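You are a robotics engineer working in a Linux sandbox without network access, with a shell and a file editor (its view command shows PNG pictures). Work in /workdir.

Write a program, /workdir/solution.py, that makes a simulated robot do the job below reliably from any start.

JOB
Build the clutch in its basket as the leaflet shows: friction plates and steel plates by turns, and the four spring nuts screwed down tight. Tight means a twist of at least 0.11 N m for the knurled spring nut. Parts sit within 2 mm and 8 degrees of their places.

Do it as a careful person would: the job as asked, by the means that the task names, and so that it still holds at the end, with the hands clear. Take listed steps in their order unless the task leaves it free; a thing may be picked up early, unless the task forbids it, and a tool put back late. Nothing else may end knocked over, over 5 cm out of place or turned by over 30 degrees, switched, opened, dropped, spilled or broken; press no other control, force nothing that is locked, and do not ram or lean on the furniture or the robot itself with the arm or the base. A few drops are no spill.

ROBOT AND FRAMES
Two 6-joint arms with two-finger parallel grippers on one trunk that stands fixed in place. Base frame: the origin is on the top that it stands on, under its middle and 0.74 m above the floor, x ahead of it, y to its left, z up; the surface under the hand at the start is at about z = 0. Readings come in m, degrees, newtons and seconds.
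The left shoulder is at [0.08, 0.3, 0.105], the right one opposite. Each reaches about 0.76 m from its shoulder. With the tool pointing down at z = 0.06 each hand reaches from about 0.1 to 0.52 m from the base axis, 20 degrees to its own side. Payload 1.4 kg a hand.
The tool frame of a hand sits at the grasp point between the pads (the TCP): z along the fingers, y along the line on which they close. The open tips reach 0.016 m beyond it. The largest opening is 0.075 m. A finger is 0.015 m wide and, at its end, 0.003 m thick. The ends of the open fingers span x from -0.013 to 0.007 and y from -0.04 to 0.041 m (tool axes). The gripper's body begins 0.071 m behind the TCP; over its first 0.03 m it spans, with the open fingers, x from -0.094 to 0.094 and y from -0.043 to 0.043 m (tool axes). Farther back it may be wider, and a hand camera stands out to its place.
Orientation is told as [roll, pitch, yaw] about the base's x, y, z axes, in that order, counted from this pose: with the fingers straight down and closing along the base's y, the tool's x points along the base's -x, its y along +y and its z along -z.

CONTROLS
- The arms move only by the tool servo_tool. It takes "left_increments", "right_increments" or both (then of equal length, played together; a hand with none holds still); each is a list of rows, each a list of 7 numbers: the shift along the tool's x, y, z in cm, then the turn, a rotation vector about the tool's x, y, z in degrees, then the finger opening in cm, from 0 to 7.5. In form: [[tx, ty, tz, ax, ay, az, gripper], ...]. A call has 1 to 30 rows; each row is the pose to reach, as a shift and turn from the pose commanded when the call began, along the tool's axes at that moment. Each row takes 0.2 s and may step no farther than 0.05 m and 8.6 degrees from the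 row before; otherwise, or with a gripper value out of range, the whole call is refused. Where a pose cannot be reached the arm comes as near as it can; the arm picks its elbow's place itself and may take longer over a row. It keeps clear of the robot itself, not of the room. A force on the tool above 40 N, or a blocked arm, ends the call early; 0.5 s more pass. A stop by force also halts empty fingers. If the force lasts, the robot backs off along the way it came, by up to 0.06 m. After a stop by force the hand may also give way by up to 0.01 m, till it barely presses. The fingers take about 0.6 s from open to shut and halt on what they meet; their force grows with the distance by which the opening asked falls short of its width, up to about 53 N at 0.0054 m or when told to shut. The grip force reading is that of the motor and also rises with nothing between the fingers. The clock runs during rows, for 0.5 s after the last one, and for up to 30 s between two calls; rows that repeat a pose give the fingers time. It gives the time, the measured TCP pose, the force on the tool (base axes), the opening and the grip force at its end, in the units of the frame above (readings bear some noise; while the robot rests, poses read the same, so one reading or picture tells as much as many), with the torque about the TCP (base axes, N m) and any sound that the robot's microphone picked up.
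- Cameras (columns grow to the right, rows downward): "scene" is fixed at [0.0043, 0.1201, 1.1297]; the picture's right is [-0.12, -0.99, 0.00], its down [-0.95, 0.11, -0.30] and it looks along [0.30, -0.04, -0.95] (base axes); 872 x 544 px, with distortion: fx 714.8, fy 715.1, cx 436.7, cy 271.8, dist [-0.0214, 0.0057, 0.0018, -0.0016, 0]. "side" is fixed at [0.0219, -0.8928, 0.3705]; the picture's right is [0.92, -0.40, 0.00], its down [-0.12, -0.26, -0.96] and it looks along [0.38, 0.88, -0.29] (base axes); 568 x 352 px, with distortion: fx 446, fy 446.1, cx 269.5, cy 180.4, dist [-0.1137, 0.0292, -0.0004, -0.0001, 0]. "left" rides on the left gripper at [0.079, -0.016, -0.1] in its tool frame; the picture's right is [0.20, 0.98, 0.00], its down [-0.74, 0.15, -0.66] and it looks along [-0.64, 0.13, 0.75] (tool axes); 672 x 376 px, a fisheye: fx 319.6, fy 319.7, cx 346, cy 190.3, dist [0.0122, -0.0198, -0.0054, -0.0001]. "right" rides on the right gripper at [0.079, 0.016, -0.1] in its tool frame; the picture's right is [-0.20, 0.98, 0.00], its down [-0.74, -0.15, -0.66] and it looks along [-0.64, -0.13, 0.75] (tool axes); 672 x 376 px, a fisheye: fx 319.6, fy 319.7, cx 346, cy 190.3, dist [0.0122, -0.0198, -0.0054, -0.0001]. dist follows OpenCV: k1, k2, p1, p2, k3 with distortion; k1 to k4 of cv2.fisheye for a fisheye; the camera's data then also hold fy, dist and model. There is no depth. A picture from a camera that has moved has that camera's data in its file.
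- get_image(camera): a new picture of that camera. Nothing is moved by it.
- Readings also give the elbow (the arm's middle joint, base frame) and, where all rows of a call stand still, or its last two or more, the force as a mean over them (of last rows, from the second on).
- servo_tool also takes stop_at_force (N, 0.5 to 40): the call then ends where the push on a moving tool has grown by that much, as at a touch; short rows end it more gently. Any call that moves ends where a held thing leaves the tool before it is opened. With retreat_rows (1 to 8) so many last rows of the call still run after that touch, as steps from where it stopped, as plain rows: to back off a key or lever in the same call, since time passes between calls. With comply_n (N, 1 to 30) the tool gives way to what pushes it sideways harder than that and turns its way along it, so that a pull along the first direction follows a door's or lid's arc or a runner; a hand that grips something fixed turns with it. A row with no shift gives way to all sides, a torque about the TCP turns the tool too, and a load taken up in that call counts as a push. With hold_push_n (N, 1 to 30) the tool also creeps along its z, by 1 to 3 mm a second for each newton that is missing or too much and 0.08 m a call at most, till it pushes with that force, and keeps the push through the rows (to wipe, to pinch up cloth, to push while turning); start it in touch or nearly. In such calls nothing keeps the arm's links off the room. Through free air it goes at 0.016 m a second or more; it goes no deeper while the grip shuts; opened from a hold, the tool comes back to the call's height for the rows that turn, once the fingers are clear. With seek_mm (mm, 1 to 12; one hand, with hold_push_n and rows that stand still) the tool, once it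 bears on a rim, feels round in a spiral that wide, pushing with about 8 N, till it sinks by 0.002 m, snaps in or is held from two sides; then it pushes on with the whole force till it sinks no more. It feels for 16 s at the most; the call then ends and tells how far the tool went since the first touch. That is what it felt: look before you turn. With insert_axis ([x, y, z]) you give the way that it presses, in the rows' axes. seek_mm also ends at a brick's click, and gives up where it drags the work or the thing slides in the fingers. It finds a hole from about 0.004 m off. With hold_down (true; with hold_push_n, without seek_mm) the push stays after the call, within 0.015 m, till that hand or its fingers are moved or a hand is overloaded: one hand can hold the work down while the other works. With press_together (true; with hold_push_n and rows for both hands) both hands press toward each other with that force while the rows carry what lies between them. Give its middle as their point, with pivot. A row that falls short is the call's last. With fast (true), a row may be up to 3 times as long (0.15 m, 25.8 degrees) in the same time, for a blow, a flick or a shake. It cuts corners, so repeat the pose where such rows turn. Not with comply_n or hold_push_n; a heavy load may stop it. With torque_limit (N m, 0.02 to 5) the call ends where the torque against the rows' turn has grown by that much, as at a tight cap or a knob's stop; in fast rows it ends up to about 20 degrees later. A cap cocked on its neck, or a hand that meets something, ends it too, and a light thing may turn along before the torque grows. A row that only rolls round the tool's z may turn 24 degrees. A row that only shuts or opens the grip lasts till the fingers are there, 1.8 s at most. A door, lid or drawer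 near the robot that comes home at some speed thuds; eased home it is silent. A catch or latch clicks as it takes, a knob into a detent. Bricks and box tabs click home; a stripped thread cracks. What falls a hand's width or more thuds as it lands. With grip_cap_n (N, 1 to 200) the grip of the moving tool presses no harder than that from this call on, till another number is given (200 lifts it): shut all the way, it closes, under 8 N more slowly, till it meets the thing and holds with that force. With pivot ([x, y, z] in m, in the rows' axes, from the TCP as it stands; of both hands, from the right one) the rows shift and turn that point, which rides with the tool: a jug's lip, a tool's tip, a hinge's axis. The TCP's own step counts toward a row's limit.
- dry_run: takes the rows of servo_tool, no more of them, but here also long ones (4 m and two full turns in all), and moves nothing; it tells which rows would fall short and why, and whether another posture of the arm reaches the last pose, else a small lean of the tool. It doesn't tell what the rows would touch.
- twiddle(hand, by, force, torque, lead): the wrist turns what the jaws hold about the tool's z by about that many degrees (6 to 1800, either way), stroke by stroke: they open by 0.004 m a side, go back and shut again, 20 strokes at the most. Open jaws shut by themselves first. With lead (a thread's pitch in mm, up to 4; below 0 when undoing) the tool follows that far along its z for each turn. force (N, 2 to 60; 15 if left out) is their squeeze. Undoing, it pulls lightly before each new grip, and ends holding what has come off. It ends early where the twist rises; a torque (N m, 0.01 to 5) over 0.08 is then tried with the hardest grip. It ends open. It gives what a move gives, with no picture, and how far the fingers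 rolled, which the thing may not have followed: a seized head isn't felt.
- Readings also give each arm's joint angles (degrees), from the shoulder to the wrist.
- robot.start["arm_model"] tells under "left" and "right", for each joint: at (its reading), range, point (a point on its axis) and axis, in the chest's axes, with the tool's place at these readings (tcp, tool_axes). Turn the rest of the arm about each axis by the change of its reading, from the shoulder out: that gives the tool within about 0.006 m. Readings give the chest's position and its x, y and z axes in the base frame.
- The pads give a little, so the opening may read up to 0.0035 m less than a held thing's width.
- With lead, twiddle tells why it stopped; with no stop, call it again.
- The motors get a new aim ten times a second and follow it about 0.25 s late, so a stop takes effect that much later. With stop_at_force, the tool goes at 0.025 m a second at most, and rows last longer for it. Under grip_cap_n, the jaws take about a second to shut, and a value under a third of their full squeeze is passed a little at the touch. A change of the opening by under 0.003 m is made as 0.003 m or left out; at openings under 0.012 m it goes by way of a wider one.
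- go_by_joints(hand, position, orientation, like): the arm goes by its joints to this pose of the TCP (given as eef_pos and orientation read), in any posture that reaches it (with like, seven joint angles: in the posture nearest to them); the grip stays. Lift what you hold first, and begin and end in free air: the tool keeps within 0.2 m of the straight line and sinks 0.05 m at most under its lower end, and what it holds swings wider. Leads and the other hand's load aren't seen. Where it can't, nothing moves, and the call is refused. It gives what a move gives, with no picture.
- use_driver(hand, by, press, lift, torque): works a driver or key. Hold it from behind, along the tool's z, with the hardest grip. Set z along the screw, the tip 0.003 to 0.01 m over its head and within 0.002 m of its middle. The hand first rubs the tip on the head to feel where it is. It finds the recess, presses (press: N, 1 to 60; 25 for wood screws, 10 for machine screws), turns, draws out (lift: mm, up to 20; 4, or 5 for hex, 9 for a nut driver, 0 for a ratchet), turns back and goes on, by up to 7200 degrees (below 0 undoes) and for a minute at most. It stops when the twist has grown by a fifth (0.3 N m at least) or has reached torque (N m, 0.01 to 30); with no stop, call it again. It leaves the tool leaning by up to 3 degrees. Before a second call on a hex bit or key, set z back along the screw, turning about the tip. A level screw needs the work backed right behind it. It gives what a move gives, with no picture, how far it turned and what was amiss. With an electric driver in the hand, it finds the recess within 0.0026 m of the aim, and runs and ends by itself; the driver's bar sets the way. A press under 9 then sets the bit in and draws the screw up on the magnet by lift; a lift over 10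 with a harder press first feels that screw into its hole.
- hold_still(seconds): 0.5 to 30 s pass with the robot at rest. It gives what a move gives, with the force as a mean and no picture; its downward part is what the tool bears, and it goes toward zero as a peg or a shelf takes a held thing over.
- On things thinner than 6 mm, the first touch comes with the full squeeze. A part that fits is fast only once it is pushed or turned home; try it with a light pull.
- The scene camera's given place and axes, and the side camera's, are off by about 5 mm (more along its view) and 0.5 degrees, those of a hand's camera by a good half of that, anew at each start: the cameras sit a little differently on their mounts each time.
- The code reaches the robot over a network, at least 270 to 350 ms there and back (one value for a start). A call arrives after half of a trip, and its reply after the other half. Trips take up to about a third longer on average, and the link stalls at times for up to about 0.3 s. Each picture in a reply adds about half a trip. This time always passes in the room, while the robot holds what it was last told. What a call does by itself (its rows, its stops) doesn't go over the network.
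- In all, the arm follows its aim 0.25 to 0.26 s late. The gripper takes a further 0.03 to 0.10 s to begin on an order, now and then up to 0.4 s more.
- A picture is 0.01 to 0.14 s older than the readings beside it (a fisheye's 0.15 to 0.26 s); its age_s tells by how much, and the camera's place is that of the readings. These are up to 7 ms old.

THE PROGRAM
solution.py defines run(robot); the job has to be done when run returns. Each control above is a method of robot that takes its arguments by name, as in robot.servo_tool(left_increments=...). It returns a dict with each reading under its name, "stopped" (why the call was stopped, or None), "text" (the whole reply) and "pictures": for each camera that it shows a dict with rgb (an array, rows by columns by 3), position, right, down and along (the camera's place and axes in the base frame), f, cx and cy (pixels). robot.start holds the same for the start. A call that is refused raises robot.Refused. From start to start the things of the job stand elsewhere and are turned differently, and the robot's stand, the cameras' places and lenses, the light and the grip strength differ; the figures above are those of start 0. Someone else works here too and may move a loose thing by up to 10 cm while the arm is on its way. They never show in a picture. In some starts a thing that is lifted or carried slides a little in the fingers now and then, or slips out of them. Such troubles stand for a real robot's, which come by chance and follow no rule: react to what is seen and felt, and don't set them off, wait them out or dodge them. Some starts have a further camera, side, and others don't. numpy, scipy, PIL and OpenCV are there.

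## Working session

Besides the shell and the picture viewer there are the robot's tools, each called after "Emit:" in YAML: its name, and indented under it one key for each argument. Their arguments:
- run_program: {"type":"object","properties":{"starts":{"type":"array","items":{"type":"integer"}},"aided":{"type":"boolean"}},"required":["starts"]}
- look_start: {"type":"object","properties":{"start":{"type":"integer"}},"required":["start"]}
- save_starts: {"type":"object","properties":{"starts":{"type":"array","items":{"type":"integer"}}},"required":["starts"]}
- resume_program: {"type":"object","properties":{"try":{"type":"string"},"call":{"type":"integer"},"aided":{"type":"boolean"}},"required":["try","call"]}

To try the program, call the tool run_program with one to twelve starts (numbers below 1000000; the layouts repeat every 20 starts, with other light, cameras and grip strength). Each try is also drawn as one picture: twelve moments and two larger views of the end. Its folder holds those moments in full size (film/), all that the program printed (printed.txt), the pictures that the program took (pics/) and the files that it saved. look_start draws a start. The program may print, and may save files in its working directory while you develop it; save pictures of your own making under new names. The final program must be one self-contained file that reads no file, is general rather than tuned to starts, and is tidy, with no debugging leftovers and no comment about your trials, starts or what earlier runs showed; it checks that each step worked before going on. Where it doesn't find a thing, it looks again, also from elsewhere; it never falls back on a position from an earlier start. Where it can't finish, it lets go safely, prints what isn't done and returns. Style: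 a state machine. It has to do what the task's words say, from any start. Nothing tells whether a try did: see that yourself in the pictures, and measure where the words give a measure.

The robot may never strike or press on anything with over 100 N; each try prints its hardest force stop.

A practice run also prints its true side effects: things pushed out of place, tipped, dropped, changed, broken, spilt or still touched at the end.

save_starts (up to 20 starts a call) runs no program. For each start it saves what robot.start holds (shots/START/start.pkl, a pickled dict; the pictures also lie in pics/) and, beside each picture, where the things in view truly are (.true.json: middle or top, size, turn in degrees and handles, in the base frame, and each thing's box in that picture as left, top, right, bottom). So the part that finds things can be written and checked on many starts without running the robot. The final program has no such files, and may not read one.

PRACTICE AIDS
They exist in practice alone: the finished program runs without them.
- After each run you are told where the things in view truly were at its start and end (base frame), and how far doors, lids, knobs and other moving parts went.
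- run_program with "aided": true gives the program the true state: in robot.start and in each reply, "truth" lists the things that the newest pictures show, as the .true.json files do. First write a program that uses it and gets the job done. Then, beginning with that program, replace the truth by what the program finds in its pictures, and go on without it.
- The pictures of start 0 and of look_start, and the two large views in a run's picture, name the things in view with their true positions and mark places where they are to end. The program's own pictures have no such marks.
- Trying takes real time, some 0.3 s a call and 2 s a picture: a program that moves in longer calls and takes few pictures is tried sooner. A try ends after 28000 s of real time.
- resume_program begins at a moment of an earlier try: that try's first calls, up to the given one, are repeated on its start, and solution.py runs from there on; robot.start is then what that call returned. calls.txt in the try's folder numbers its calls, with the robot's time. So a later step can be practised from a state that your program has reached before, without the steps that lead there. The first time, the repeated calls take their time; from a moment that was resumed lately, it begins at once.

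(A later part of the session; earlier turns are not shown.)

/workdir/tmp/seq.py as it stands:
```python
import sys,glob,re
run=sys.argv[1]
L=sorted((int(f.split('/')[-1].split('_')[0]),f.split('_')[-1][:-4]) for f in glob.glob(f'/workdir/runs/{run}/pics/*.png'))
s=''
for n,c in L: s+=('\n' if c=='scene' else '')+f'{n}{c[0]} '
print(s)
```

View /workdir/tmp/a.png

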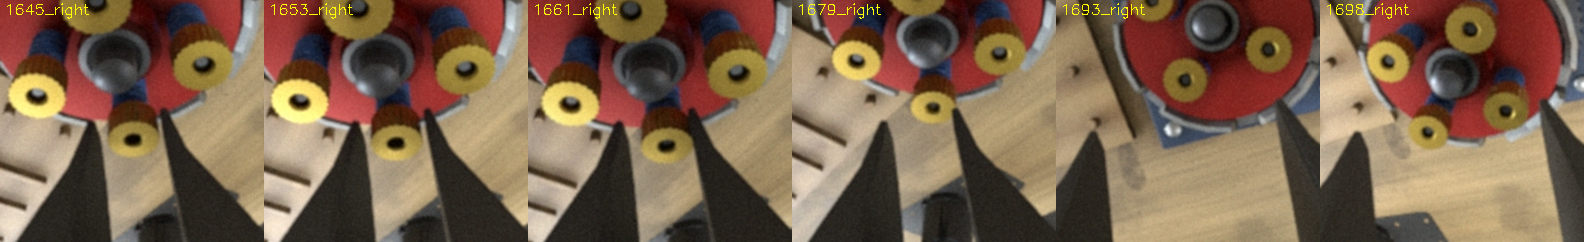

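Emit:
run_program:
  starts: [324,325,326,327,328,329,330,331,333,334,335,336]

```text
start 324: the program ran to its end; ended at 3631 s after 1628 calls; force stops 0; side effects: none; picture: runs/051_start324/film.png
truly, at the start (base frame, m): clutch basket middle [0.313, 0.058, 0.035], turned -91.0 degrees; hub spacer middle [0.247, 0.168, 0.011], turned 174.0 degrees; clutch hub middle [0.469, 0.079, 0.032], turned -89.0 degrees; friction plate middle [0.283, 0.44, 0.019], turned -90.0 degrees; steel plate middle [0.262, -0.193, 0.018], turned -89.0 degrees; friction plate middle [0.283, 0.296, 0.019], turned -90.0 degrees; steel plate middle [0.266, -0.337, 0.018], turned -89.0 degrees; friction plate middle [0.427, 0.44, 0.019], turned -90.0 degrees; steel plate middle [0.406, -0.189, 0.018], turned -89.0 degrees; friction plate middle [0.427, 0.296, 0.019], turned -90.0 degrees; red pressure plate middle [0.406, -0.304, 0.029], turned 96.0 degrees; lifter bearing middle [0.551, -0.343, 0.006], turned 132.0 degrees; lifter pin middle [0.51, -0.211, 0.013], turned 164.0 degrees; clutch spring middle [0.168, 0.159, 0.011], turned -57.0 degrees; clutch spring middle [0.207, 0.069, 0.011], turned 42.0 degrees; clutch spring middle [0.33, 0.158, 0.011], turned -3.0 degrees
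truly, at the end (base frame, m): clutch basket middle [0.313, 0.058, 0.035], turned -91.0 degrees; hub spacer middle [0.313, 0.059, 0.036], turned -70.0 degrees; clutch hub middle [0.313, 0.058, 0.072], turned -93.0 degrees; friction plate middle [0.313, 0.058, 0.046], turned -91.0 degrees; steel plate middle [0.313, 0.058, 0.048], turned 179.0 degrees; friction plate middle [0.313, 0.058, 0.051], turned -91.0 degrees; steel plate middle [0.313, 0.058, 0.053], turned 179.0 degrees; friction plate middle [0.313, 0.058, 0.061], turned -91.0 degrees; steel plate middle [0.313, 0.058, 0.059], turned 179.0 degrees; friction plate middle [0.313, 0.058, 0.056], turned -91.0 degrees; red pressure plate middle [0.313, 0.057, 0.075], turned 178.0 degrees; lifter bearing middle [0.313, 0.057, 0.087], turned -43.0 degrees; lifter pin middle [0.312, 0.057, 0.093], turned 144.0 degrees; clutch spring middle [0.334, 0.078, 0.082], turned -32.0 degrees; clutch spring middle [0.294, 0.08, 0.082], turned 118.0 degrees; clutch spring middle [0.291, 0.038, 0.082], turned 118.0 degrees
align: the spring could not be lined up
The clutch is built and its four nuts are tight.

start 325: the program ran to its end; ended at 3711 s after 1620 calls; force stops 0; side effects: none; picture: runs/051_start325/film.png
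truly, at the start (base frame, m): clutch basket middle [0.31, 0.06, 0.035], turned -90.0 degrees; hub spacer middle [0.205, 0.095, 0.004], turned -94.0 degrees; clutch hub middle [0.47, 0.06, 0.032], turned -90.0 degrees; friction plate middle [0.283, 0.44, 0.019], turned -90.0 degrees; steel plate middle [0.266, -0.213, 0.018], turned -87.0 degrees; friction plate middle [0.283, 0.296, 0.019], turned -90.0 degrees; steel plate middle [0.274, -0.356, 0.018], turned -87.0 degrees; friction plate middle [0.427, 0.44, 0.019], turned -90.0 degrees; steel plate middle [0.41, -0.205, 0.018], turned -87.0 degrees; friction plate middle [0.427, 0.296, 0.019], turned -90.0 degrees; red pressure plate middle [0.39, -0.414, 0.022], turned -15.0 degrees; lifter bearing middle [0.118, 0.001, 0.006], turned -82.0 degrees; lifter pin middle [0.536, -0.195, 0.013], turned 32.0 degrees; clutch spring middle [0.138, 0.123, 0.011], turned -38.0 degrees; clutch spring middle [0.286, 0.198, 0.02], turned -90.0 degrees; clutch spring middle [0.326, 0.164, 0.011], turned 70.0 degrees
truly, at the end (base frame, m): clutch basket middle [0.31, 0.06, 0.035], turned -90.0 degrees; hub spacer middle [0.31, 0.06, 0.036], turned -80.0 degrees; clutch hub middle [0.31, 0.06, 0.072], turned -91.0 degrees; friction plate middle [0.31, 0.06, 0.046], turned -89.0 degrees; steel plate middle [0.31, 0.06, 0.048], turned -179.0 degrees; friction plate middle [0.31, 0.06, 0.051], turned 91.0 degrees; steel plate middle [0.31, 0.06, 0.053], turned -179.0 degrees; friction plate middle [0.31, 0.06, 0.061], turned -89.0 degrees; steel plate middle [0.31, 0.06, 0.059], turned -179.0 degrees; friction plate middle [0.31, 0.06, 0.056], turned -89.0 degrees; red pressure plate middle [0.31, 0.06, 0.075], turned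 -180.0 degrees; lifter bearing middle [0.31, 0.06, 0.087], turned -55.0 degrees; lifter pin middle [0.31, 0.059, 0.093], turned -158.0 degrees; clutch spring middle [0.33, 0.08, 0.082], turned -180.0 degrees; clutch spring middle [0.29, 0.08, 0.082], turned 131.0 degrees; clutch spring middle [0.289, 0.04, 0.082], turned -171.0 degrees
lower: the bearing does not go in
The clutch is built and its four nuts are tight.

start 326: the program ran to its end; ended at 4451 s after 1987 calls; force stops 0; side effects: none; picture: runs/051_start326/film.png
truly, at the start (base frame, m): clutch basket middle [0.31, 0.11, 0.035], turned -90.0 degrees; hub spacer middle [0.471, 0.266, 0.01], turned -127.0 degrees; clutch hub middle [0.465, 0.132, 0.032], turned -85.0 degrees; friction plate middle [0.261, 0.506, 0.019], turned -80.0 degrees; steel plate middle [0.292, -0.141, 0.018], turned -89.0 degrees; friction plate middle [0.287, 0.365, 0.019], turned -80.0 degrees; steel plate middle [0.293, -0.285, 0.018], turned -89.0 degrees; friction plate middle [0.403, 0.532, 0.019], turned -80.0 degrees; steel plate middle [0.436, -0.14, 0.018], turned -89.0 degrees; friction plate middle [0.429, 0.391, 0.019], turned -80.0 degrees; red pressure plate middle [0.467, -0.255, 0.027], turned -26.0 degrees; lifter bearing middle [0.481, 0.021, 0.006], turned 171.0 degrees; lifter pin middle [0.182, 0.085, 0.013], turned -66.0 degrees; clutch spring middle [0.135, 0.172, 0.011], turned 159.0 degrees; clutch spring middle [0.328, 0.229, 0.008], turned -169.0 degrees; clutch spring middle [0.376, 0.238, 0.008], turned 10.0 degrees
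truly, at the end (base frame, m): clutch basket middle [0.31, 0.11, 0.035], turned -90.0 degrees; hub spacer middle [0.31, 0.11, 0.036], turned 74.0 degrees; clutch hub middle [0.31, 0.11, 0.072], turned 87.0 degrees; steel plate middle [0.31, 0.11, 0.053], turned -1.0 degrees; friction plate middle [0.31, 0.11, 0.051], turned -91.0 degrees; steel plate middle [0.31, 0.11, 0.048], turned 179.0 degrees; friction plate middle [0.31, 0.11, 0.061], turned -91.0 degrees; steel plate middle [0.31, 0.11, 0.059], turned 179.0 degrees; friction plate middle [0.31, 0.11, 0.056], turned -91.0 degrees; red pressure plate middle [0.31, 0.11, 0.075], turned -1.0 degrees; lifter bearing middle [0.31, 0.11, 0.087], turned 139.0 degrees; lifter pin middle [0.31, 0.11, 0.093], turned -35.0 degrees; clutch spring middle [0.331, 0.13, 0.082], turned 179.0 degrees; clutch spring middle [0.29, 0.132, 0.082], turned -37.0 degrees; clutch spring middle [0.289, 0.091, 0.082], turned 74.0 degrees; clutch spring middle [0.329, 0.089, 0.082], turned 172.0 degrees
inspect: no bearing at [468.  36.  14.]
pick: the nut is not where it was
pick: the nut is not where it was
pick: the nut is not where it was
pick: the nut is not where it was
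pick: the nut is not where it was
pick: the nut is not where it was
pick: the nut is not where it was
pick: the nut is not where it was
pick: the nut is not where it was
pick: the nut is not where it was
pick: the nut is not where it was
The clutch is built and its four nuts are tight.

start 327: the program ran to its end; ended at 3833 s after 1703 calls; force stops 0; side effects: none; picture: runs/051_start327/film.png
truly, at the start (base frame, m): clutch basket middle [0.296, 0.001, 0.035], turned -91.0 degrees; hub spacer middle [0.485, 0.201, 0.013], turned 25.0 degrees; clutch hub middle [0.464, -0.017, 0.032], turned -93.0 degrees; friction plate middle [0.248, 0.417, 0.019], turned -79.0 degrees; steel plate middle [0.284, -0.25, 0.018], turned -84.0 degrees; friction plate middle [0.277, 0.276, 0.019], turned -79.0 degrees; steel plate middle [0.298, -0.393, 0.018], turned -84.0 degrees; friction plate middle [0.389, 0.445, 0.019], turned -79.0 degrees; steel plate middle [0.427, -0.235, 0.018], turned -84.0 degrees; friction plate middle [0.418, 0.304, 0.019], turned -79.0 degrees; red pressure plate middle [0.416, -0.404, 0.027], turned -118.0 degrees; lifter bearing middle [0.415, -0.138, 0.015], turned -84.0 degrees; lifter pin middle [0.22, -0.18, 0.022], turned 106.0 degrees; clutch spring middle [0.118, 0.098, 0.011], turned -165.0 degrees; clutch spring middle [0.313, 0.164, 0.02], turned 89.0 degrees; clutch spring middle [0.344, 0.189, 0.02], turned -79.0 degrees
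truly, at the end (base frame, m): clutch basket middle [0.296, 0.001, 0.035], turned -91.0 degrees; hub spacer middle [0.295, 0.001, 0.036], turned -11.0 degrees; clutch hub middle [0.296, 0.001, 0.072], turned -95.0 degrees; friction plate middle [0.296, 0.001, 0.046], turned -91.0 degrees; steel plate middle [0.296, 0.001, 0.053], turned 177.0 degrees; friction plate middle [0.296, 0.001, 0.051], turned 89.0 degrees; steel plate middle [0.296, 0.001, 0.048], turned -3.0 degrees; friction plate middle [0.295, 0.001, 0.061], turned -91.0 degrees; steel plate middle [0.296, 0.001, 0.059], turned 177.0 degrees; friction plate middle [0.296, 0.001, 0.056], turned -91.0 degrees; red pressure plate middle [0.296, 0.001, 0.075], turned -3.0 degrees; lifter bearing middle [0.295, 0.001, 0.087], turned 87.0 degrees; lifter pin middle [0.295, 0.001, 0.093], turned 116.0 degrees; clutch spring middle [0.314, -0.021, 0.082], turned 153.0 degrees; clutch spring middle [0.277, 0.022, 0.082], turned 120.0 degrees; clutch spring middle [0.274, -0.018, 0.082], turned 35.0 degrees
The clutch is built and its four nuts are tight.

start 328: the program ran to its end; ended at 3451 s after 1547 calls; force stops 0; side effects: none; picture: runs/051_start328/film.png
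truly, at the start (base frame, m): clutch basket middle [0.308, 0.069, 0.035], turned -92.0 degrees; hub spacer middle [0.48, 0.148, 0.004], turned -153.0 degrees; clutch hub middle [0.47, 0.06, 0.032], turned -90.0 degrees; friction plate middle [0.29, 0.457, 0.019], turned -86.0 degrees; steel plate middle [0.274, -0.198, 0.018], turned -90.0 degrees; friction plate middle [0.299, 0.313, 0.019], turned -86.0 degrees; steel plate middle [0.274, -0.342, 0.018], turned -90.0 degrees; friction plate middle [0.434, 0.465, 0.019], turned -86.0 degrees; steel plate middle [0.418, -0.198, 0.018], turned -90.0 degrees; friction plate middle [0.443, 0.322, 0.019], turned -86.0 degrees; red pressure plate middle [0.426, -0.398, 0.024], turned -14.0 degrees; lifter bearing middle [0.57, -0.187, 0.006], turned 25.0 degrees; lifter pin middle [0.511, -0.102, 0.013], turned -42.0 degrees; clutch spring middle [0.156, 0.15, 0.011], turned 101.0 degrees; clutch spring middle [0.308, 0.215, 0.02], turned -86.0 degrees; clutch spring middle [0.354, 0.218, 0.02], turned -86.0 degrees
truly, at the end (base frame, m): clutch basket middle [0.308, 0.069, 0.035], turned -92.0 degrees; clutch hub middle [0.308, 0.069, 0.072], turned -94.0 degrees; friction plate middle [0.308, 0.069, 0.051], turned -91.0 degrees; steel plate middle [0.308, 0.069, 0.048], turned 178.0 degrees; friction plate middle [0.308, 0.069, 0.046], turned -91.0 degrees; steel plate middle [0.308, 0.069, 0.053], turned 178.0 degrees; friction plate middle [0.308, 0.069, 0.061], turned -91.0 degrees; steel plate middle [0.308, 0.069, 0.059], turned 178.0 degrees; friction plate middle [0.308, 0.069, 0.056], turned -91.0 degrees; red pressure plate middle [0.308, 0.069, 0.075], turned 177.0 degrees; lifter bearing middle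 [0.308, 0.069, 0.087], turned -17.0 degrees; lifter pin middle [0.307, 0.069, 0.093], turned -134.0 degrees; clutch spring middle [0.33, 0.088, 0.082], turned 87.0 degrees; clutch spring middle [0.289, 0.09, 0.082], turned -33.0 degrees; clutch spring middle [0.286, 0.049, 0.082], turned -153.0 degrees; clutch spring middle [0.327, 0.047, 0.082], turned 87.0 degrees
The clutch is built and its four nuts are tight.

start 329: the program ran to its end; ended at 3954 s after 1746 calls; force stops 0; side effects: none; picture: runs/051_start329/film.png
truly, at the start (base frame, m): clutch basket middle [0.291, 0.058, 0.035], turned -90.0 degrees; hub spacer middle [0.444, 0.143, 0.004], turned 94.0 degrees; clutch hub middle [0.47, 0.06, 0.032], turned -90.0 degrees; friction plate middle [0.283, 0.44, 0.019], turned -90.0 degrees; steel plate middle [0.282, -0.212, 0.018], turned -94.0 degrees; friction plate middle [0.283, 0.296, 0.019], turned -90.0 degrees; steel plate middle [0.273, -0.356, 0.018], turned -94.0 degrees; friction plate middle [0.427, 0.44, 0.019], turned -90.0 degrees; steel plate middle [0.426, -0.223, 0.018], turned -94.0 degrees; friction plate middle [0.427, 0.296, 0.019], turned -90.0 degrees; red pressure plate middle [0.478, -0.355, 0.026], turned 179.0 degrees; lifter bearing middle [0.393, -0.368, 0.015], turned -8.0 degrees; lifter pin middle [0.492, -0.02, 0.013], turned -160.0 degrees; clutch spring middle [0.199, 0.249, 0.011], turned -32.0 degrees; clutch spring middle [0.278, 0.152, 0.008], turned -178.0 degrees; clutch spring middle [0.182, 0.11, 0.011], turned 22.0 degrees
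truly, at the end (base frame, m): clutch basket middle [0.291, 0.058, 0.035], turned -90.0 degrees; hub spacer middle [0.291, 0.058, 0.036], turned 26.0 degrees; clutch hub middle [0.291, 0.057, 0.072], turned -94.0 degrees; friction plate middle [0.291, 0.058, 0.046], turned -90.0 degrees; steel plate middle [0.291, 0.058, 0.048], turned 177.0 degrees; friction plate middle [0.291, 0.058, 0.051], turned -90.0 degrees; steel plate middle [0.291, 0.058, 0.053], turned 177.0 degrees; friction plate middle [0.291, 0.058, 0.061], turned -90.0 degrees; steel plate middle [0.291, 0.058, 0.059], turned 177.0 degrees; friction plate middle [0.291, 0.058, 0.056], turned -90.0 degrees; red pressure plate middle [0.291, 0.057, 0.075], turned -93.0 degrees; lifter bearing middle [0.291, 0.057, 0.087], turned -93.0 degrees; lifter pin middle [0.291, 0.057, 0.093], turned -143.0 degrees; clutch spring middle [0.312, 0.076, 0.082], turned 146.0 degrees; clutch spring middle [0.27, 0.038, 0.082], turned 26.0 degrees; clutch spring middle [0.31, 0.036, 0.082], turned 117.0 degrees
pick: the left arm stopped short: stopped in row 8 (left hand): the held thing left the tool; the commanded pose is now the measured one
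The clutch is built and its four nuts are tight.

start 330: the program ran to its end; ended at 3770 s after 1652 calls; force stops 0; side effects: none; picture: runs/051_start330/film.png
truly, at the start (base frame, m): clutch basket middle [0.278, 0.067, 0.035], turned 9.0 degrees; hub spacer middle [0.454, 0.167, 0.004], turned -80.0 degrees; clutch hub middle [0.462, 0.055, 0.032], turned -93.0 degrees; friction plate middle [0.282, 0.492, 0.019], turned -97.0 degrees; steel plate middle [0.283, -0.177, 0.018], turned -90.0 degrees; friction plate middle [0.265, 0.349, 0.019], turned -97.0 degrees; steel plate middle [0.283, -0.321, 0.018], turned -90.0 degrees; friction plate middle [0.425, 0.475, 0.019], turned -97.0 degrees; steel plate middle [0.427, -0.177, 0.018], turned -90.0 degrees; friction plate middle [0.408, 0.332, 0.019], turned -97.0 degrees; red pressure plate middle [0.436, -0.366, 0.026], turned -142.0 degrees; lifter bearing middle [0.563, -0.236, 0.006], turned 7.0 degrees; lifter pin middle [0.449, -0.262, 0.022], turned 27.0 degrees; clutch spring middle [0.166, 0.251, 0.008], turned -99.0 degrees; clutch spring middle [0.256, 0.251, 0.02], turned -97.0 degrees; clutch spring middle [0.302, 0.246, 0.02], turned -97.0 degrees
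truly, at the end (base frame, m): clutch basket middle [0.278, 0.067, 0.035], turned 9.0 degrees; hub spacer middle [0.278, 0.067, 0.036], turned -136.0 degrees; clutch hub middle [0.277, 0.067, 0.072], turned 93.0 degrees; steel plate middle [0.277, 0.068, 0.048], turned 94.0 degrees; steel plate middle [0.277, 0.067, 0.053], turned -25.0 degrees; friction plate middle [0.277, 0.067, 0.061], turned -170.0 degrees; steel plate middle [0.277, 0.067, 0.059], turned -175.0 degrees; friction plate middle [0.277, 0.067, 0.056], turned -170.0 degrees; red pressure plate middle [0.278, 0.067, 0.075], turned 3.0 degrees; lifter bearing middle [0.277, 0.067, 0.087], turned 58.0 degrees; lifter pin middle [0.277, 0.067, 0.093], turned -10.0 degrees; clutch spring middle [0.299, 0.048, 0.082], turned -108.0 degrees; clutch spring middle [0.258, 0.045, 0.082], turned -157.0 degrees; clutch spring middle [0.296, 0.089, 0.082], turned -144.0 degrees; clutch spring middle [0.256, 0.086, 0.082], turned 124.0 degrees; knurled spring nut middle [0.297, 0.089, 0.101], turned -88.0 degrees
align: the right arm stopped short: stopped in row 11 (right hand): the held thing left the tool; the commanded pose is now the measured one
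The clutch is built and its four nuts are tight.

start 331: the program ran to its end; ended at 4037 s after 1735 calls; force stops 0; side effects: none; picture: runs/051_start331/film.png
truly, at the start (base frame, m): clutch basket middle [0.257, 0.002, 0.035], turned -89.0 degrees; hub spacer middle [0.131, 0.033, 0.004], turned -16.0 degrees; clutch hub middle [0.41, -0.008, 0.032], turned -90.0 degrees; friction plate middle [0.219, 0.422, 0.019], turned -90.0 degrees; steel plate middle [0.223, -0.25, 0.018], turned -95.0 degrees; friction plate middle [0.218, 0.278, 0.019], turned -90.0 degrees; steel plate middle [0.21, -0.394, 0.018], turned -95.0 degrees; friction plate middle [0.363, 0.421, 0.019], turned -90.0 degrees; steel plate middle [0.366, -0.263, 0.018], turned -95.0 degrees; friction plate middle [0.362, 0.277, 0.019], turned -90.0 degrees; red pressure plate middle [0.414, -0.369, 0.024], turned 89.0 degrees; lifter bearing middle [0.38, -0.169, 0.015], turned 81.0 degrees; lifter pin middle [0.414, -0.472, 0.022], turned 66.0 degrees; clutch spring middle [0.107, 0.175, 0.011], turned -171.0 degrees; clutch spring middle [0.114, 0.094, 0.011], turned -159.0 degrees; clutch spring middle [0.266, 0.18, 0.02], turned -90.0 degrees
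truly, at the end (base frame, m): clutch basket middle [0.257, 0.002, 0.035], turned -89.0 degrees; hub spacer middle [0.257, 0.003, 0.036], turned -65.0 degrees; clutch hub middle [0.257, 0.002, 0.072], turned 90.0 degrees; friction plate middle [0.257, 0.002, 0.056], turned 92.0 degrees; steel plate middle [0.257, 0.002, 0.059], turned -179.0 degrees; friction plate middle [0.257, 0.002, 0.061], turned 92.0 degrees; steel plate middle [0.257, 0.002, 0.053], turned -179.0 degrees; friction plate middle [0.257, 0.002, 0.051], turned -88.0 degrees; steel plate middle [0.257, 0.002, 0.048], turned -178.0 degrees; friction plate middle [0.257, 0.002, 0.046], turned -88.0 degrees; red pressure plate middle [0.257, 0.002, 0.075], turned -179.0 degrees; lifter bearing middle [0.257, 0.002, 0.087], turned -3.0 degrees; lifter pin middle [0.257, 0.002, 0.093], turned 149.0 degrees; clutch spring middle [0.277, 0.023, 0.082], turned 150.0 degrees; clutch spring middle [0.277, -0.018, 0.082], turned -29.0 degrees; clutch spring middle [0.236, 0.022, 0.082], turned -61.0 degrees
pick: the right arm stopped short: out of reach or blocked
catch_thread: the nut is not on its stud
catch_thread: the nut is not on its stud
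catch_thread: the nut is not on its stud
catch_thread: the nut is not on its stud
recover: the right arm stopped short: out of reach or blocked
recover: the right arm stopped short: out of reach or blocked
recover: the right arm stopped short: out of reach or blocked
recover: the right arm stopped short: out of reach or blocked
recover: the right arm stopped short: out of reach or blocked
The clutch is built and its four nuts are tight.

start 333: the program ran to its end; ended at 4273 s after 1825 calls; force stops 0; side effects: none; picture: runs/051_start333/film.png
truly, at the start (base frame, m): clutch basket middle [0.324, 0.012, 0.035], turned -91.0 degrees; hub spacer middle [0.476, 0.125, 0.012], turned -148.0 degrees; clutch hub middle [0.47, 0.01, 0.032], turned -90.0 degrees; friction plate middle [0.295, 0.404, 0.019], turned -93.0 degrees; steel plate middle [0.249, -0.218, 0.018], turned -88.0 degrees; friction plate middle [0.287, 0.26, 0.019], turned -93.0 degrees; steel plate middle [0.253, -0.362, 0.018], turned -88.0 degrees; friction plate middle [0.439, 0.396, 0.019], turned -93.0 degrees; steel plate middle [0.393, -0.214, 0.018], turned -88.0 degrees; friction plate middle [0.431, 0.253, 0.019], turned -93.0 degrees; red pressure plate middle [0.397, -0.358, 0.029], turned -88.0 degrees; lifter bearing middle [0.172, -0.124, 0.012], turned 113.0 degrees; lifter pin middle [0.496, -0.075, 0.013], turned 129.0 degrees; clutch spring middle [0.172, 0.134, 0.011], turned -158.0 degrees; clutch spring middle [0.21, 0.05, 0.011], turned -81.0 degrees; clutch spring middle [0.331, 0.16, 0.02], turned -93.0 degrees
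truly, at the end (base frame, m): clutch basket middle [0.324, 0.012, 0.035], turned -91.0 degrees; clutch hub middle [0.323, 0.011, 0.072], turned -93.0 degrees; friction plate middle [0.324, 0.012, 0.051], turned -90.0 degrees; steel plate middle [0.323, 0.012, 0.053], turned 178.0 degrees; friction plate middle [0.324, 0.012, 0.046], turned -90.0 degrees; steel plate middle [0.323, 0.012, 0.059], turned 178.0 degrees; friction plate middle [0.324, 0.011, 0.061], turned -90.0 degrees; steel plate middle [0.323, 0.012, 0.048], turned 178.0 degrees; friction plate middle [0.324, 0.011, 0.056], turned -90.0 degrees; red pressure plate middle [0.323, 0.012, 0.075], turned 88.0 degrees; lifter bearing middle [0.323, 0.012, 0.087], turned -32.0 degrees; lifter pin middle [0.323, 0.012, 0.093], turned 23.0 degrees; clutch spring middle [0.345, 0.031, 0.082], turned 87.0 degrees; clutch spring middle [0.305, 0.033, 0.082], turned -178.0 degrees; clutch spring middle [0.302, -0.008, 0.082], turned 24.0 degrees; clutch spring middle [0.343, -0.011, 0.082], turned -54.0 degrees
pick: the right arm stopped short: out of reach or blocked
The clutch is built and its four nuts are tight.

start 334: the program ran to its end; ended at 4143 s after 1779 calls; force stops 1, the hardest at 40 N; side effects: none; picture: runs/051_start334/film.png
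truly, at the start (base frame, m): clutch basket middle [0.265, 0.013, 0.035], turned -91.0 degrees; hub spacer middle [0.405, 0.102, 0.004], turned -121.0 degrees; clutch hub middle [0.42, 0.01, 0.032], turned -90.0 degrees; friction plate middle [0.253, 0.396, 0.019], turned -91.0 degrees; steel plate middle [0.229, -0.255, 0.018], turned -87.0 degrees; friction plate middle [0.25, 0.252, 0.019], turned -91.0 degrees; steel plate middle [0.238, -0.399, 0.018], turned -87.0 degrees; friction plate middle [0.397, 0.392, 0.019], turned -91.0 degrees; steel plate middle [0.373, -0.247, 0.018], turned -87.0 degrees; friction plate middle [0.394, 0.248, 0.019], turned -91.0 degrees; red pressure plate middle [0.418, -0.365, 0.027], turned -52.0 degrees; lifter bearing middle [0.433, -0.115, 0.012], turned 175.0 degrees; lifter pin middle [0.39, -0.081, 0.013], turned 159.0 degrees; clutch spring middle [0.105, 0.101, 0.011], turned -25.0 degrees; clutch spring middle [0.264, 0.129, 0.02], turned -68.0 degrees; clutch spring middle [0.296, 0.152, 0.02], turned -91.0 degrees
truly, at the end (base frame, m): clutch basket middle [0.265, 0.013, 0.035], turned -91.0 degrees; hub spacer middle [0.264, 0.013, 0.036], turned -12.0 degrees; clutch hub middle [0.265, 0.013, 0.072], turned 86.0 degrees; steel plate middle [0.265, 0.013, 0.059], turned 178.0 degrees; friction plate middle [0.265, 0.013, 0.056], turned -91.0 degrees; steel plate middle [0.265, 0.013, 0.053], turned 178.0 degrees; friction plate middle [0.265, 0.013, 0.061], turned -91.0 degrees; steel plate middle [0.265, 0.013, 0.048], turned 178.0 degrees; friction plate middle [0.265, 0.013, 0.051], turned -91.0 degrees; red pressure plate middle [0.265, 0.013, 0.075], turned -3.0 degrees; lifter bearing middle [0.265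, 0.013, 0.087], turned -161.0 degrees; lifter pin middle [0.265, 0.013, 0.093], turned 177.0 degrees; clutch spring middle [0.287, 0.031, 0.082], turned 26.0 degrees; clutch spring middle [0.246, 0.034, 0.082], turned -154.0 degrees; clutch spring middle [0.284, -0.008, 0.082], turned 24.0 degrees; knurled spring nut middle [0.287, 0.032, 0.101], turned -86.0 degrees
align: the basket is not to be made out
align: the basket is not to be made out
align: the basket is not to be made out
recover: the left arm stopped short: out of reach or blocked
recover: the left arm stopped short: out of reach or blocked
recover: the left arm stopped short: stopped in row 7 (left hand): the force on the tool passed its limit at 40 N (the readings are from after the stop); the commanded pose is now the measured one
screw: the nut is not on its stud
screw: the nut is not on its stud
screw: the nut is not on its stud
The clutch is built and its four nuts are tight.

start 335: the program ran to its end; ended at 3893 s after 1699 calls; force stops 0; side effects: none; picture: runs/051_start335/film.png
truly, at the start (base frame, m): clutch basket middle [0.286, 0.057, 0.035], turned -91.0 degrees; hub spacer middle [0.642, 0.358, 0.004], turned -69.0 degrees; clutch hub middle [0.464, 0.096, 0.032], turned -95.0 degrees; friction plate middle [0.283, 0.44, 0.019], turned -90.0 degrees; steel plate middle [0.283, -0.177, 0.018], turned -90.0 degrees; friction plate middle [0.283, 0.296, 0.019], turned -90.0 degrees; steel plate middle [0.283, -0.321, 0.018], turned -90.0 degrees; friction plate middle [0.427, 0.44, 0.019], turned -90.0 degrees; steel plate middle [0.427, -0.177, 0.018], turned -90.0 degrees; friction plate middle [0.427, 0.296, 0.019], turned -90.0 degrees; red pressure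 plate middle [0.429, -0.274, 0.03], turned 0.0 degrees; lifter bearing middle [0.545, -0.29, 0.006], turned -133.0 degrees; lifter pin middle [0.442, -0.024, 0.013], turned 81.0 degrees; clutch spring middle [0.074, 0.163, 0.011], turned 112.0 degrees; clutch spring middle [0.286, 0.198, 0.02], turned -90.0 degrees; clutch spring middle [0.332, 0.198, 0.02], turned -90.0 degrees
truly, at the end (base frame, m): clutch basket middle [0.286, 0.057, 0.035], turned -91.0 degrees; clutch hub middle [0.286, 0.057, 0.072], turned -94.0 degrees; friction plate middle [0.286, 0.057, 0.046], turned -91.0 degrees; steel plate middle [0.286, 0.057, 0.048], turned 178.0 degrees; friction plate middle [0.286, 0.057, 0.051], turned 89.0 degrees; steel plate middle [0.286, 0.057, 0.053], turned 178.0 degrees; friction plate middle [0.286, 0.057, 0.061], turned -91.0 degrees; steel plate middle [0.286, 0.057, 0.059], turned 178.0 degrees; friction plate middle [0.286, 0.057, 0.056], turned -91.0 degrees; red pressure plate middle [0.286, 0.057, 0.075], turned -3.0 degrees; lifter bearing middle [0.286, 0.057, 0.087], turned 51.0 degrees; lifter pin middle [0.286, 0.056, 0.093], turned 67.0 degrees; clutch spring middle [0.308, 0.076, 0.082], turned -155.0 degrees; clutch spring middle [0.267, 0.078, 0.082], turned -164.0 degrees; clutch spring middle [0.265, 0.038, 0.082], turned 66.0 degrees; clutch spring middle [0.305, 0.035, 0.082], turned -123.0 degrees
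pick: the right arm stopped short: out of reach or blocked
pick: the right arm stopped short: out of reach or blocked
The clutch is built and its four nuts are tight.

start 336: the program ran to its end; ended at 3748 s after 1577 calls; force stops 0; side effects: none; picture: runs/051_start336/film.png
truly, at the start (base frame, m): clutch basket middle [0.265, 0.075, 0.035], turned -93.0 degrees; hub spacer middle [0.133, 0.243, 0.004], turned -18.0 degrees; clutch hub middle [0.463, 0.088, 0.032], turned -90.0 degrees; friction plate middle [0.283, 0.44, 0.019], turned -90.0 degrees; steel plate middle [0.262, -0.211, 0.018], turned -86.0 degrees; friction plate middle [0.283, 0.296, 0.019], turned -90.0 degrees; steel plate middle [0.271, -0.355, 0.018], turned -86.0 degrees; friction plate middle [0.427, 0.44, 0.019], turned -90.0 degrees; steel plate middle [0.406, -0.202, 0.018], turned -86.0 degrees; friction plate middle [0.427, 0.296, 0.019], turned -90.0 degrees; red pressure plate middle [0.388, -0.367, 0.028], turned -143.0 degrees; lifter bearing middle [0.612, -0.221, 0.006], turned -106.0 degrees; lifter pin middle [0.46, -0.09, 0.022], turned -33.0 degrees; clutch spring middle [0.057, 0.1, 0.011], turned -20.0 degrees; clutch spring middle [0.158, 0.177, 0.011], turned 81.0 degrees; clutch spring middle [0.341, 0.188, 0.02], turned 17.0 degrees
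truly, at the end (base frame, m): clutch basket middle [0.265, 0.075, 0.035], turned -93.0 degrees; hub spacer middle [0.265, 0.075, 0.036], turned 3.0 degrees; clutch hub middle [0.265, 0.074, 0.072], turned -96.0 degrees; friction plate middle [0.265, 0.074, 0.051], turned -93.0 degrees; steel plate middle [0.265, 0.074, 0.048], turned 176.0 degrees; steel plate middle [0.265, 0.074, 0.053], turned -4.0 degrees; friction plate middle [0.265, 0.074, 0.061], turned -93.0 degrees; steel plate middle [0.265, 0.074, 0.059], turned 176.0 degrees; friction plate middle [0.265, 0.074, 0.056], turned -93.0 degrees; red pressure plate middle [0.265, 0.074, 0.075], turned -4.0 degrees; lifter bearing middle [0.265, 0.074, 0.087], turned -102.0 degrees; lifter pin middle [0.265, 0.074, 0.093], turned 27.0 degrees; clutch spring middle [0.283, 0.052, 0.082], turned -64.0 degrees; clutch spring middle [0.287, 0.093, 0.082], turned 101.0 degrees; clutch spring middle [0.247, 0.097, 0.082], turned 30.0 degrees; clutch spring middle [0.243, 0.056, 0.082], turned -142.0 degrees
screw: the nut is not on its stud
The clutch is built and its four nuts are tight.
```

```bash
cd /workdir; cat tmp/ends.py; rm -f tmp/a.png; python3 tmp/ends.py 051; for s in 326 331 334; do echo $s; python3 tmp/seq.py 051_start$s | tail -22 | cut -c1-200; done
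```

```text
"""ends.py RUN: last hand picture of every try, cropped round the clutch"""
import sys,glob,os,cv2,numpy as np,json
run=sys.argv[1]; tiles=[]
for d in sorted(glob.glob(f'/workdir/runs/{run}_start*')):
    fs=[f for f in sorted(glob.glob(d+'/pics/*.png')+glob.glob(d+'/pics/*.jpg'),key=lambda f:int(os.path.basename(f).split('_')[0])) if 'scene' not in f and 'side' not in f]
    im=cv2.imread(fs[-1]); hsv=cv2.cvtColor(im,cv2.COLOR_BGR2HSV)
    m=(((hsv[...,0]<6)|(hsv[...,0]>172))&(hsv[...,1]>130)).astype(np.uint8)
    n,l,st,c=cv2.connectedComponentsWithStats(cv2.morphologyEx(m,cv2.MORPH_CLOSE,np.ones((15,15))))
    k=1+np.argmin([np.hypot(*(c[i]-[340,170]))+1e4*(st[i,4]<2500) for i in range(1,n)]); x,y=c[k]
    t=cv2.getRectSubPix(im,(220,200),(float(x),float(y))); t=cv2.resize(t,None,fx=1.7,fy=1.7,interpolation=cv2.INTER_CUBIC)
    cv2.putText(t,d.split('start')[1],(4,18),0,0.6,(0,255,255),2); tiles.append(t)
while len(tiles)%4: tiles.append(tiles[0]*0)
cv2.imwrite('/workdir/tmp/a.png',np.vstack([np.hstack(tiles[i:i+4]) for i in range(0,len(tiles),4)]))
326
556s 562l 567l 571l 575l 
579s 584l 588l 596l 604l 609l 614l 621l 629l 
633s 639l 643l 651l 659l 663l 670l 678l 
682s 686l 690l 698l 704l 722l 726l 734l 740l 744l 746l 749l 760l 
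764s 768l 772l 781l 787l 802l 807l 815l 821l 825l 829l 836l 847l 
852s 856l 860l 868l 874l 879l 885l 895l 
900s 906r 911r 923l 929l 933l 937l 940l 951l 
955s 960r 964r 976l 982l 986l 992l 995l 997l 1008l 1016l 1024l 1032l 1041l 1049l 1057l 1065l 1074l 1082l 1090l 1098l 1107l 1117l 1125l 1137l 1148l 
1154s 1159r 1163r 1175l 1183l 1188l 1192l 1195l 1198l 1200l 1211l 1219l 1227l 1235l 1243l 1252l 1260l 1268l 1276l 1284l 1292l 1301l 1309l 1317l 1325l 1337l 1348l 
1354s 1359l 1364l 1374l 1380l 1385l 1389l 1391l 1401l 1409l 1417l 1426l 1434l 1442l 1450l 1458l 1466l 1475l 1483l 1491l 1499l 1507l 1515l 1527l 1539l 
1544s 1549r 1553r 1565l 
1572s 1577r 1581r 1593l 
1600s 1605r 1609r 1621l 
1628s 1633r 1637r 1649l 
1656s 1661r 1665r 1677l 
1684s 1689r 1693r 1705l 
1712s 1717r 1721r 1733l 
1740s 1745r 1749r 1761l 
1768s 1773r 1777r 1789l 
1796s 1801r 1805r 1817l 
1824s 1829r 1833r 1845l 
1852s 1857r 1861r 1873l 1881l 1885l 1889l 1896l 1898l 1908l 1916l 1924l 1932l 1941l 1949l 1959l 1967l 1975l 1983l 1991l 1999l 2008l 2016l 2024l 2036l 2050l 2054l 
331
171s 176l 186l 198l 204l 217l 222l 
227s 231l 240l 249l 252l 257l 260l 269l 
274s 278r 286r 301r 306r 309r 316r 
321s 325l 333l 343l 349l 357l 
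361s 365r 374r 388r 390r 398r 
404s 408l 416l 427l 429l 434l 441l 
445s 449r 457r 469r 473r 481r 
486s 490l 498l 508l 513l 520l 527l 
531s 535r 543r 551r 555r 567r 
572s 577r 581r 589r 595r 599r 601r 610r 
614s 618r 622r 632r 640r 644r 651r 654r 662r 
666s 670l 675l 683l 689l 693l 695l 706l 
710s 714l 718l 726l 734l 739l 741l 746l 757l 
761s 766l 770l 778l 786l 790l 792l 803l 
808s 813r 818r 827r 837r 841r 843r 846r 858r 862r 
866s 870r 874r 882r 890r 894r 898r 905r 907r 917r 925r 933r 942r 950r 958r 966r 975r 983r 991r 999r 1008r 1016r 1024r 1036r 1048r 
1053s 1057r 1061r 1070r 1076r 1081r 1087r 1089r 1098r 1107r 1115r 1123r 1131r 1140r 1148r 1156r 1164r 1172r 1181r 1189r 1197r 1205r 1217r 1229r 
1234s 1238r 1242r 1254l 1262l 1266l 1272l 1274l 1283l 1291l 1300l 1308l 1316l 1324l 1332l 1341l 1349l 1357l 1365l 1373l 1381l 1390l 1402l 1413l 
1418s 1423l 1428l 1456r 
1469s 1474l 1479l 1492r 1498r 1502r 1508r 1513r 1520r 1522r 1526r 1530r 1536r 1542r 1544r 1548r 1552r 1554r 1557r 1562r 1564r 
1581s 
1582s 1587l 1592l 1614r 1624r 1628r 1632r 1634r 1650r 1655r 1658r 1667r 1675r 1683r 1691r 1699r 1707r 1715r 1723r 1732r 1740r 1748r 1756r 1764r 1772r 1786r 1798r 1802r 
334
12s 18l 24l 29l 33l 39l 44l 49l 54l 58l 70r 76r 81r 85r 90r 94r 99r 104r 108r 
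113s 119l 123l 133l 141l 147l 149l 163l 
169s 174l 185l 197l 201l 212l 219l 223l 
228s 232l 240l 251l 258l 261l 270l 275l 
281s 285r 293r 303r 310r 317r 321r 
326s 330l 338l 348l 352l 359l 365l 372l 376l 
381s 385r 394r 404r 406r 414r 
418s 422l 430l 442l 448l 455l 459l 463l 468l 482l 488l 
492s 496r 504r 513r 518r 523r 526r 533r 537r 541r 550l 561l 
567s 571l 579l 590l 597l 600l 609l 
614s 618r 626r 636r 640r 643r 655r 
660s 665r 670r 678r 684r 689r 691r 695r 703r 
707s 712r 716r 725r 731r 735r 741r 749r 756r 764r 
768s 773l 777l 786l 792l 796l 798l 801l 812l 
816s 820l 824l 832l 838l 842l 848l 851l 858l 874l 
878s 883l 887l 895l 901l 905l 908l 912l 915l 919l 
944s 949l 953l 961l 971l 975l 979l 982l 992l 
997s 1003l 1007l 1015l 1021l 1025l 1029l 1039l 
1043s 1048r 1052r 1064l 1070l 1075l 1081l 1086l 1088l 1098l 1104l 1109l 1113l 1121l 1129l 1138l 1146l 1154l 1162l 1171l 1179l 1187l 1195l 1203l 1212l 1220l 1232l 1243l 
1248s 1253r 1257r 1266r 1272r 1277r 1279r 1281r 1290r 1298r 1307r 1315r 1323r 1331r 1339r 1347r 1356r 1364r 1372r 1382r 1390r 1399r 1411r 1423r 
1428s 1433r 1437r 1446r 1452r 1457r 1463r 1470r 1472r 1481r 1489r 1498r 1506r 1514r 1522r 1530r 1538r 1546r 1555r 1563r 1571r 1581r 1589r 1601r 1615r 
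1621s 1626r 1630r 1642l 1650l 1654l 1658l 1665l 1668l 1670l 1679l 1687l 1695l 1704l 1712l 1720l 1728l 1736l 1746l 1752l 1755l 1761l 1764l 1773l 1781l 1791l 1801l 1813l 1821l 1832l 1844l 1848l 
```

View /workdir/tmp/a.png

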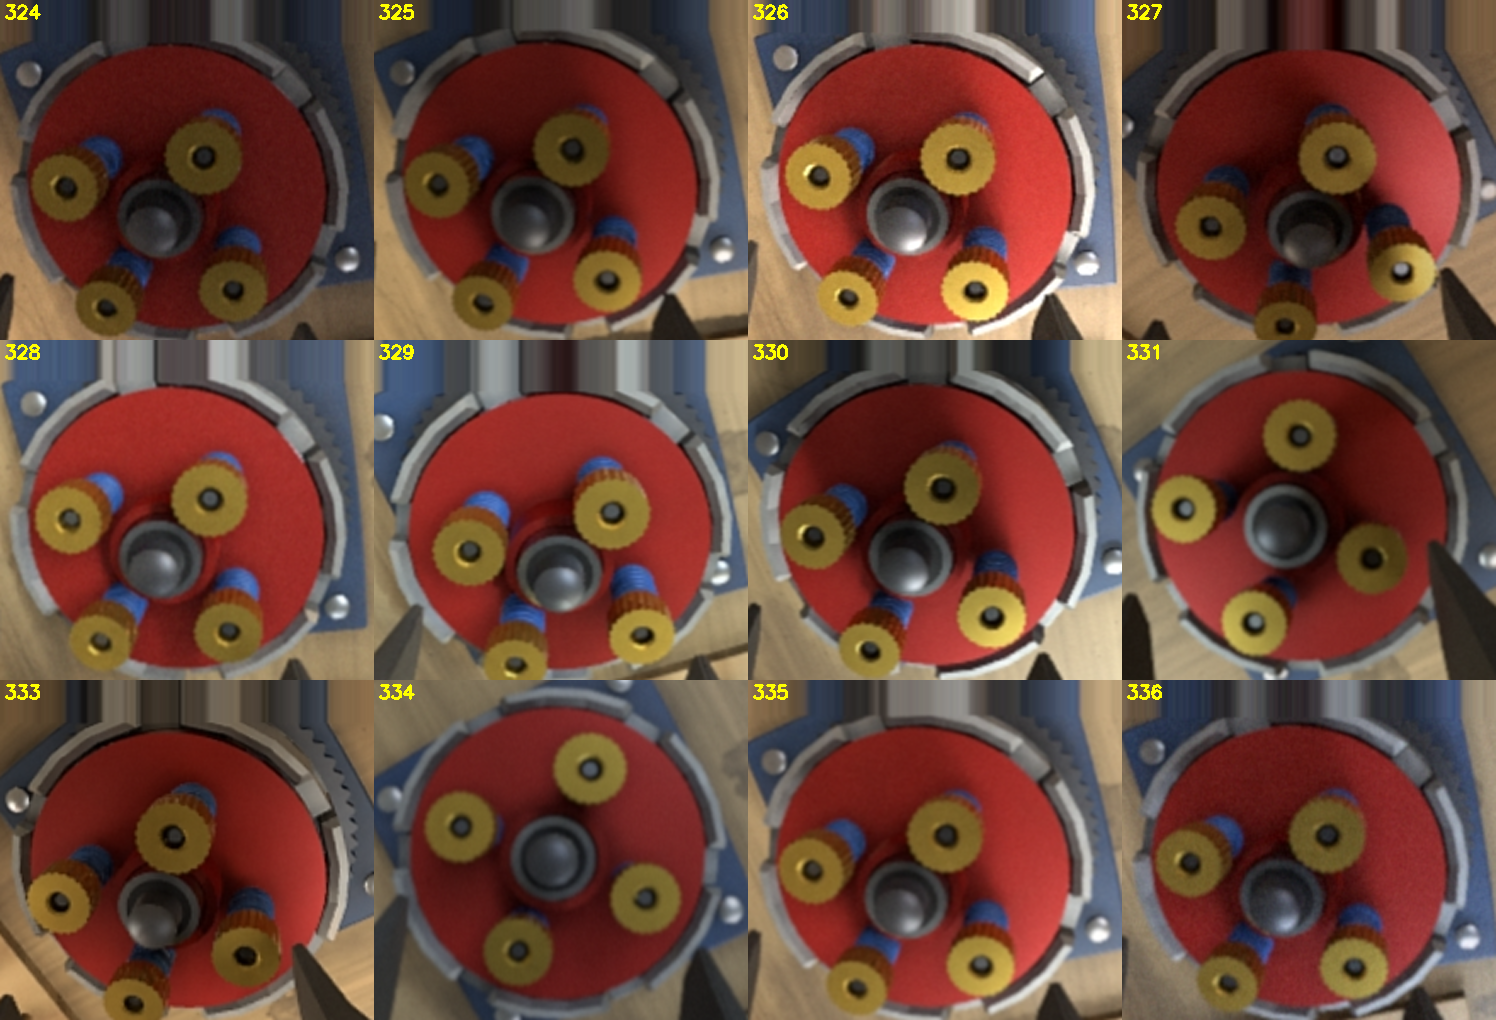

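```bash
cd /workdir; rm -f tmp/a.png; python3 tmp/mp.py 051_start326 1549,1565,1649,1873 4 0.6; cp tmp/a.png tmp/m0.png; python3 tmp/mp.py 051_start334 895,901,905,912,919,944,949,961 4 0.6 2>&1 | tail -1; cp tmp/a.png tmp/m1.png; python3 tmp/mp.py 051_start331 1492,1498,1520,1522,1544,1564,1587,1614 4 0.6; cp tmp/a.png tmp/m2.png; python3 -c "
import cv2,numpy as np
I=[cv2.imread('/workdir/tmp/m%d.png'%k) for k in range(3)]; w=max(i.shape[1] for i in I)
cv2.imwrite('/workdir/tmp/a.png',np.vstack([np.pad(i,((0,0),(0,w-i.shape[1]),(0,0))) for i in I]))"; cat tmp/mp.py
```

```text
import sys,glob,cv2,numpy as np
run=sys.argv[1]; names=sys.argv[2].split(','); cols=int(sys.argv[3]); sc=float(sys.argv[4])
ims=[]
for n in names:
    f=glob.glob(f'/workdir/runs/{run}/pics/{int(n):03d}_*.png')[0]; im=cv2.imread(f); im=cv2.resize(im,(int(672*sc),int(376*sc)),interpolation=cv2.INTER_AREA)
    cv2.putText(im,f.split('/')[-1][:-4],(4,14),0,.5,(0,255,255),1); ims.append(im)
while len(ims)%cols: ims.append(ims[0]*0)
cv2.imwrite('/workdir/tmp/a.png',np.vstack([np.hstack(ims[i:i+cols]) for i in range(0,len(ims),cols)]))
```

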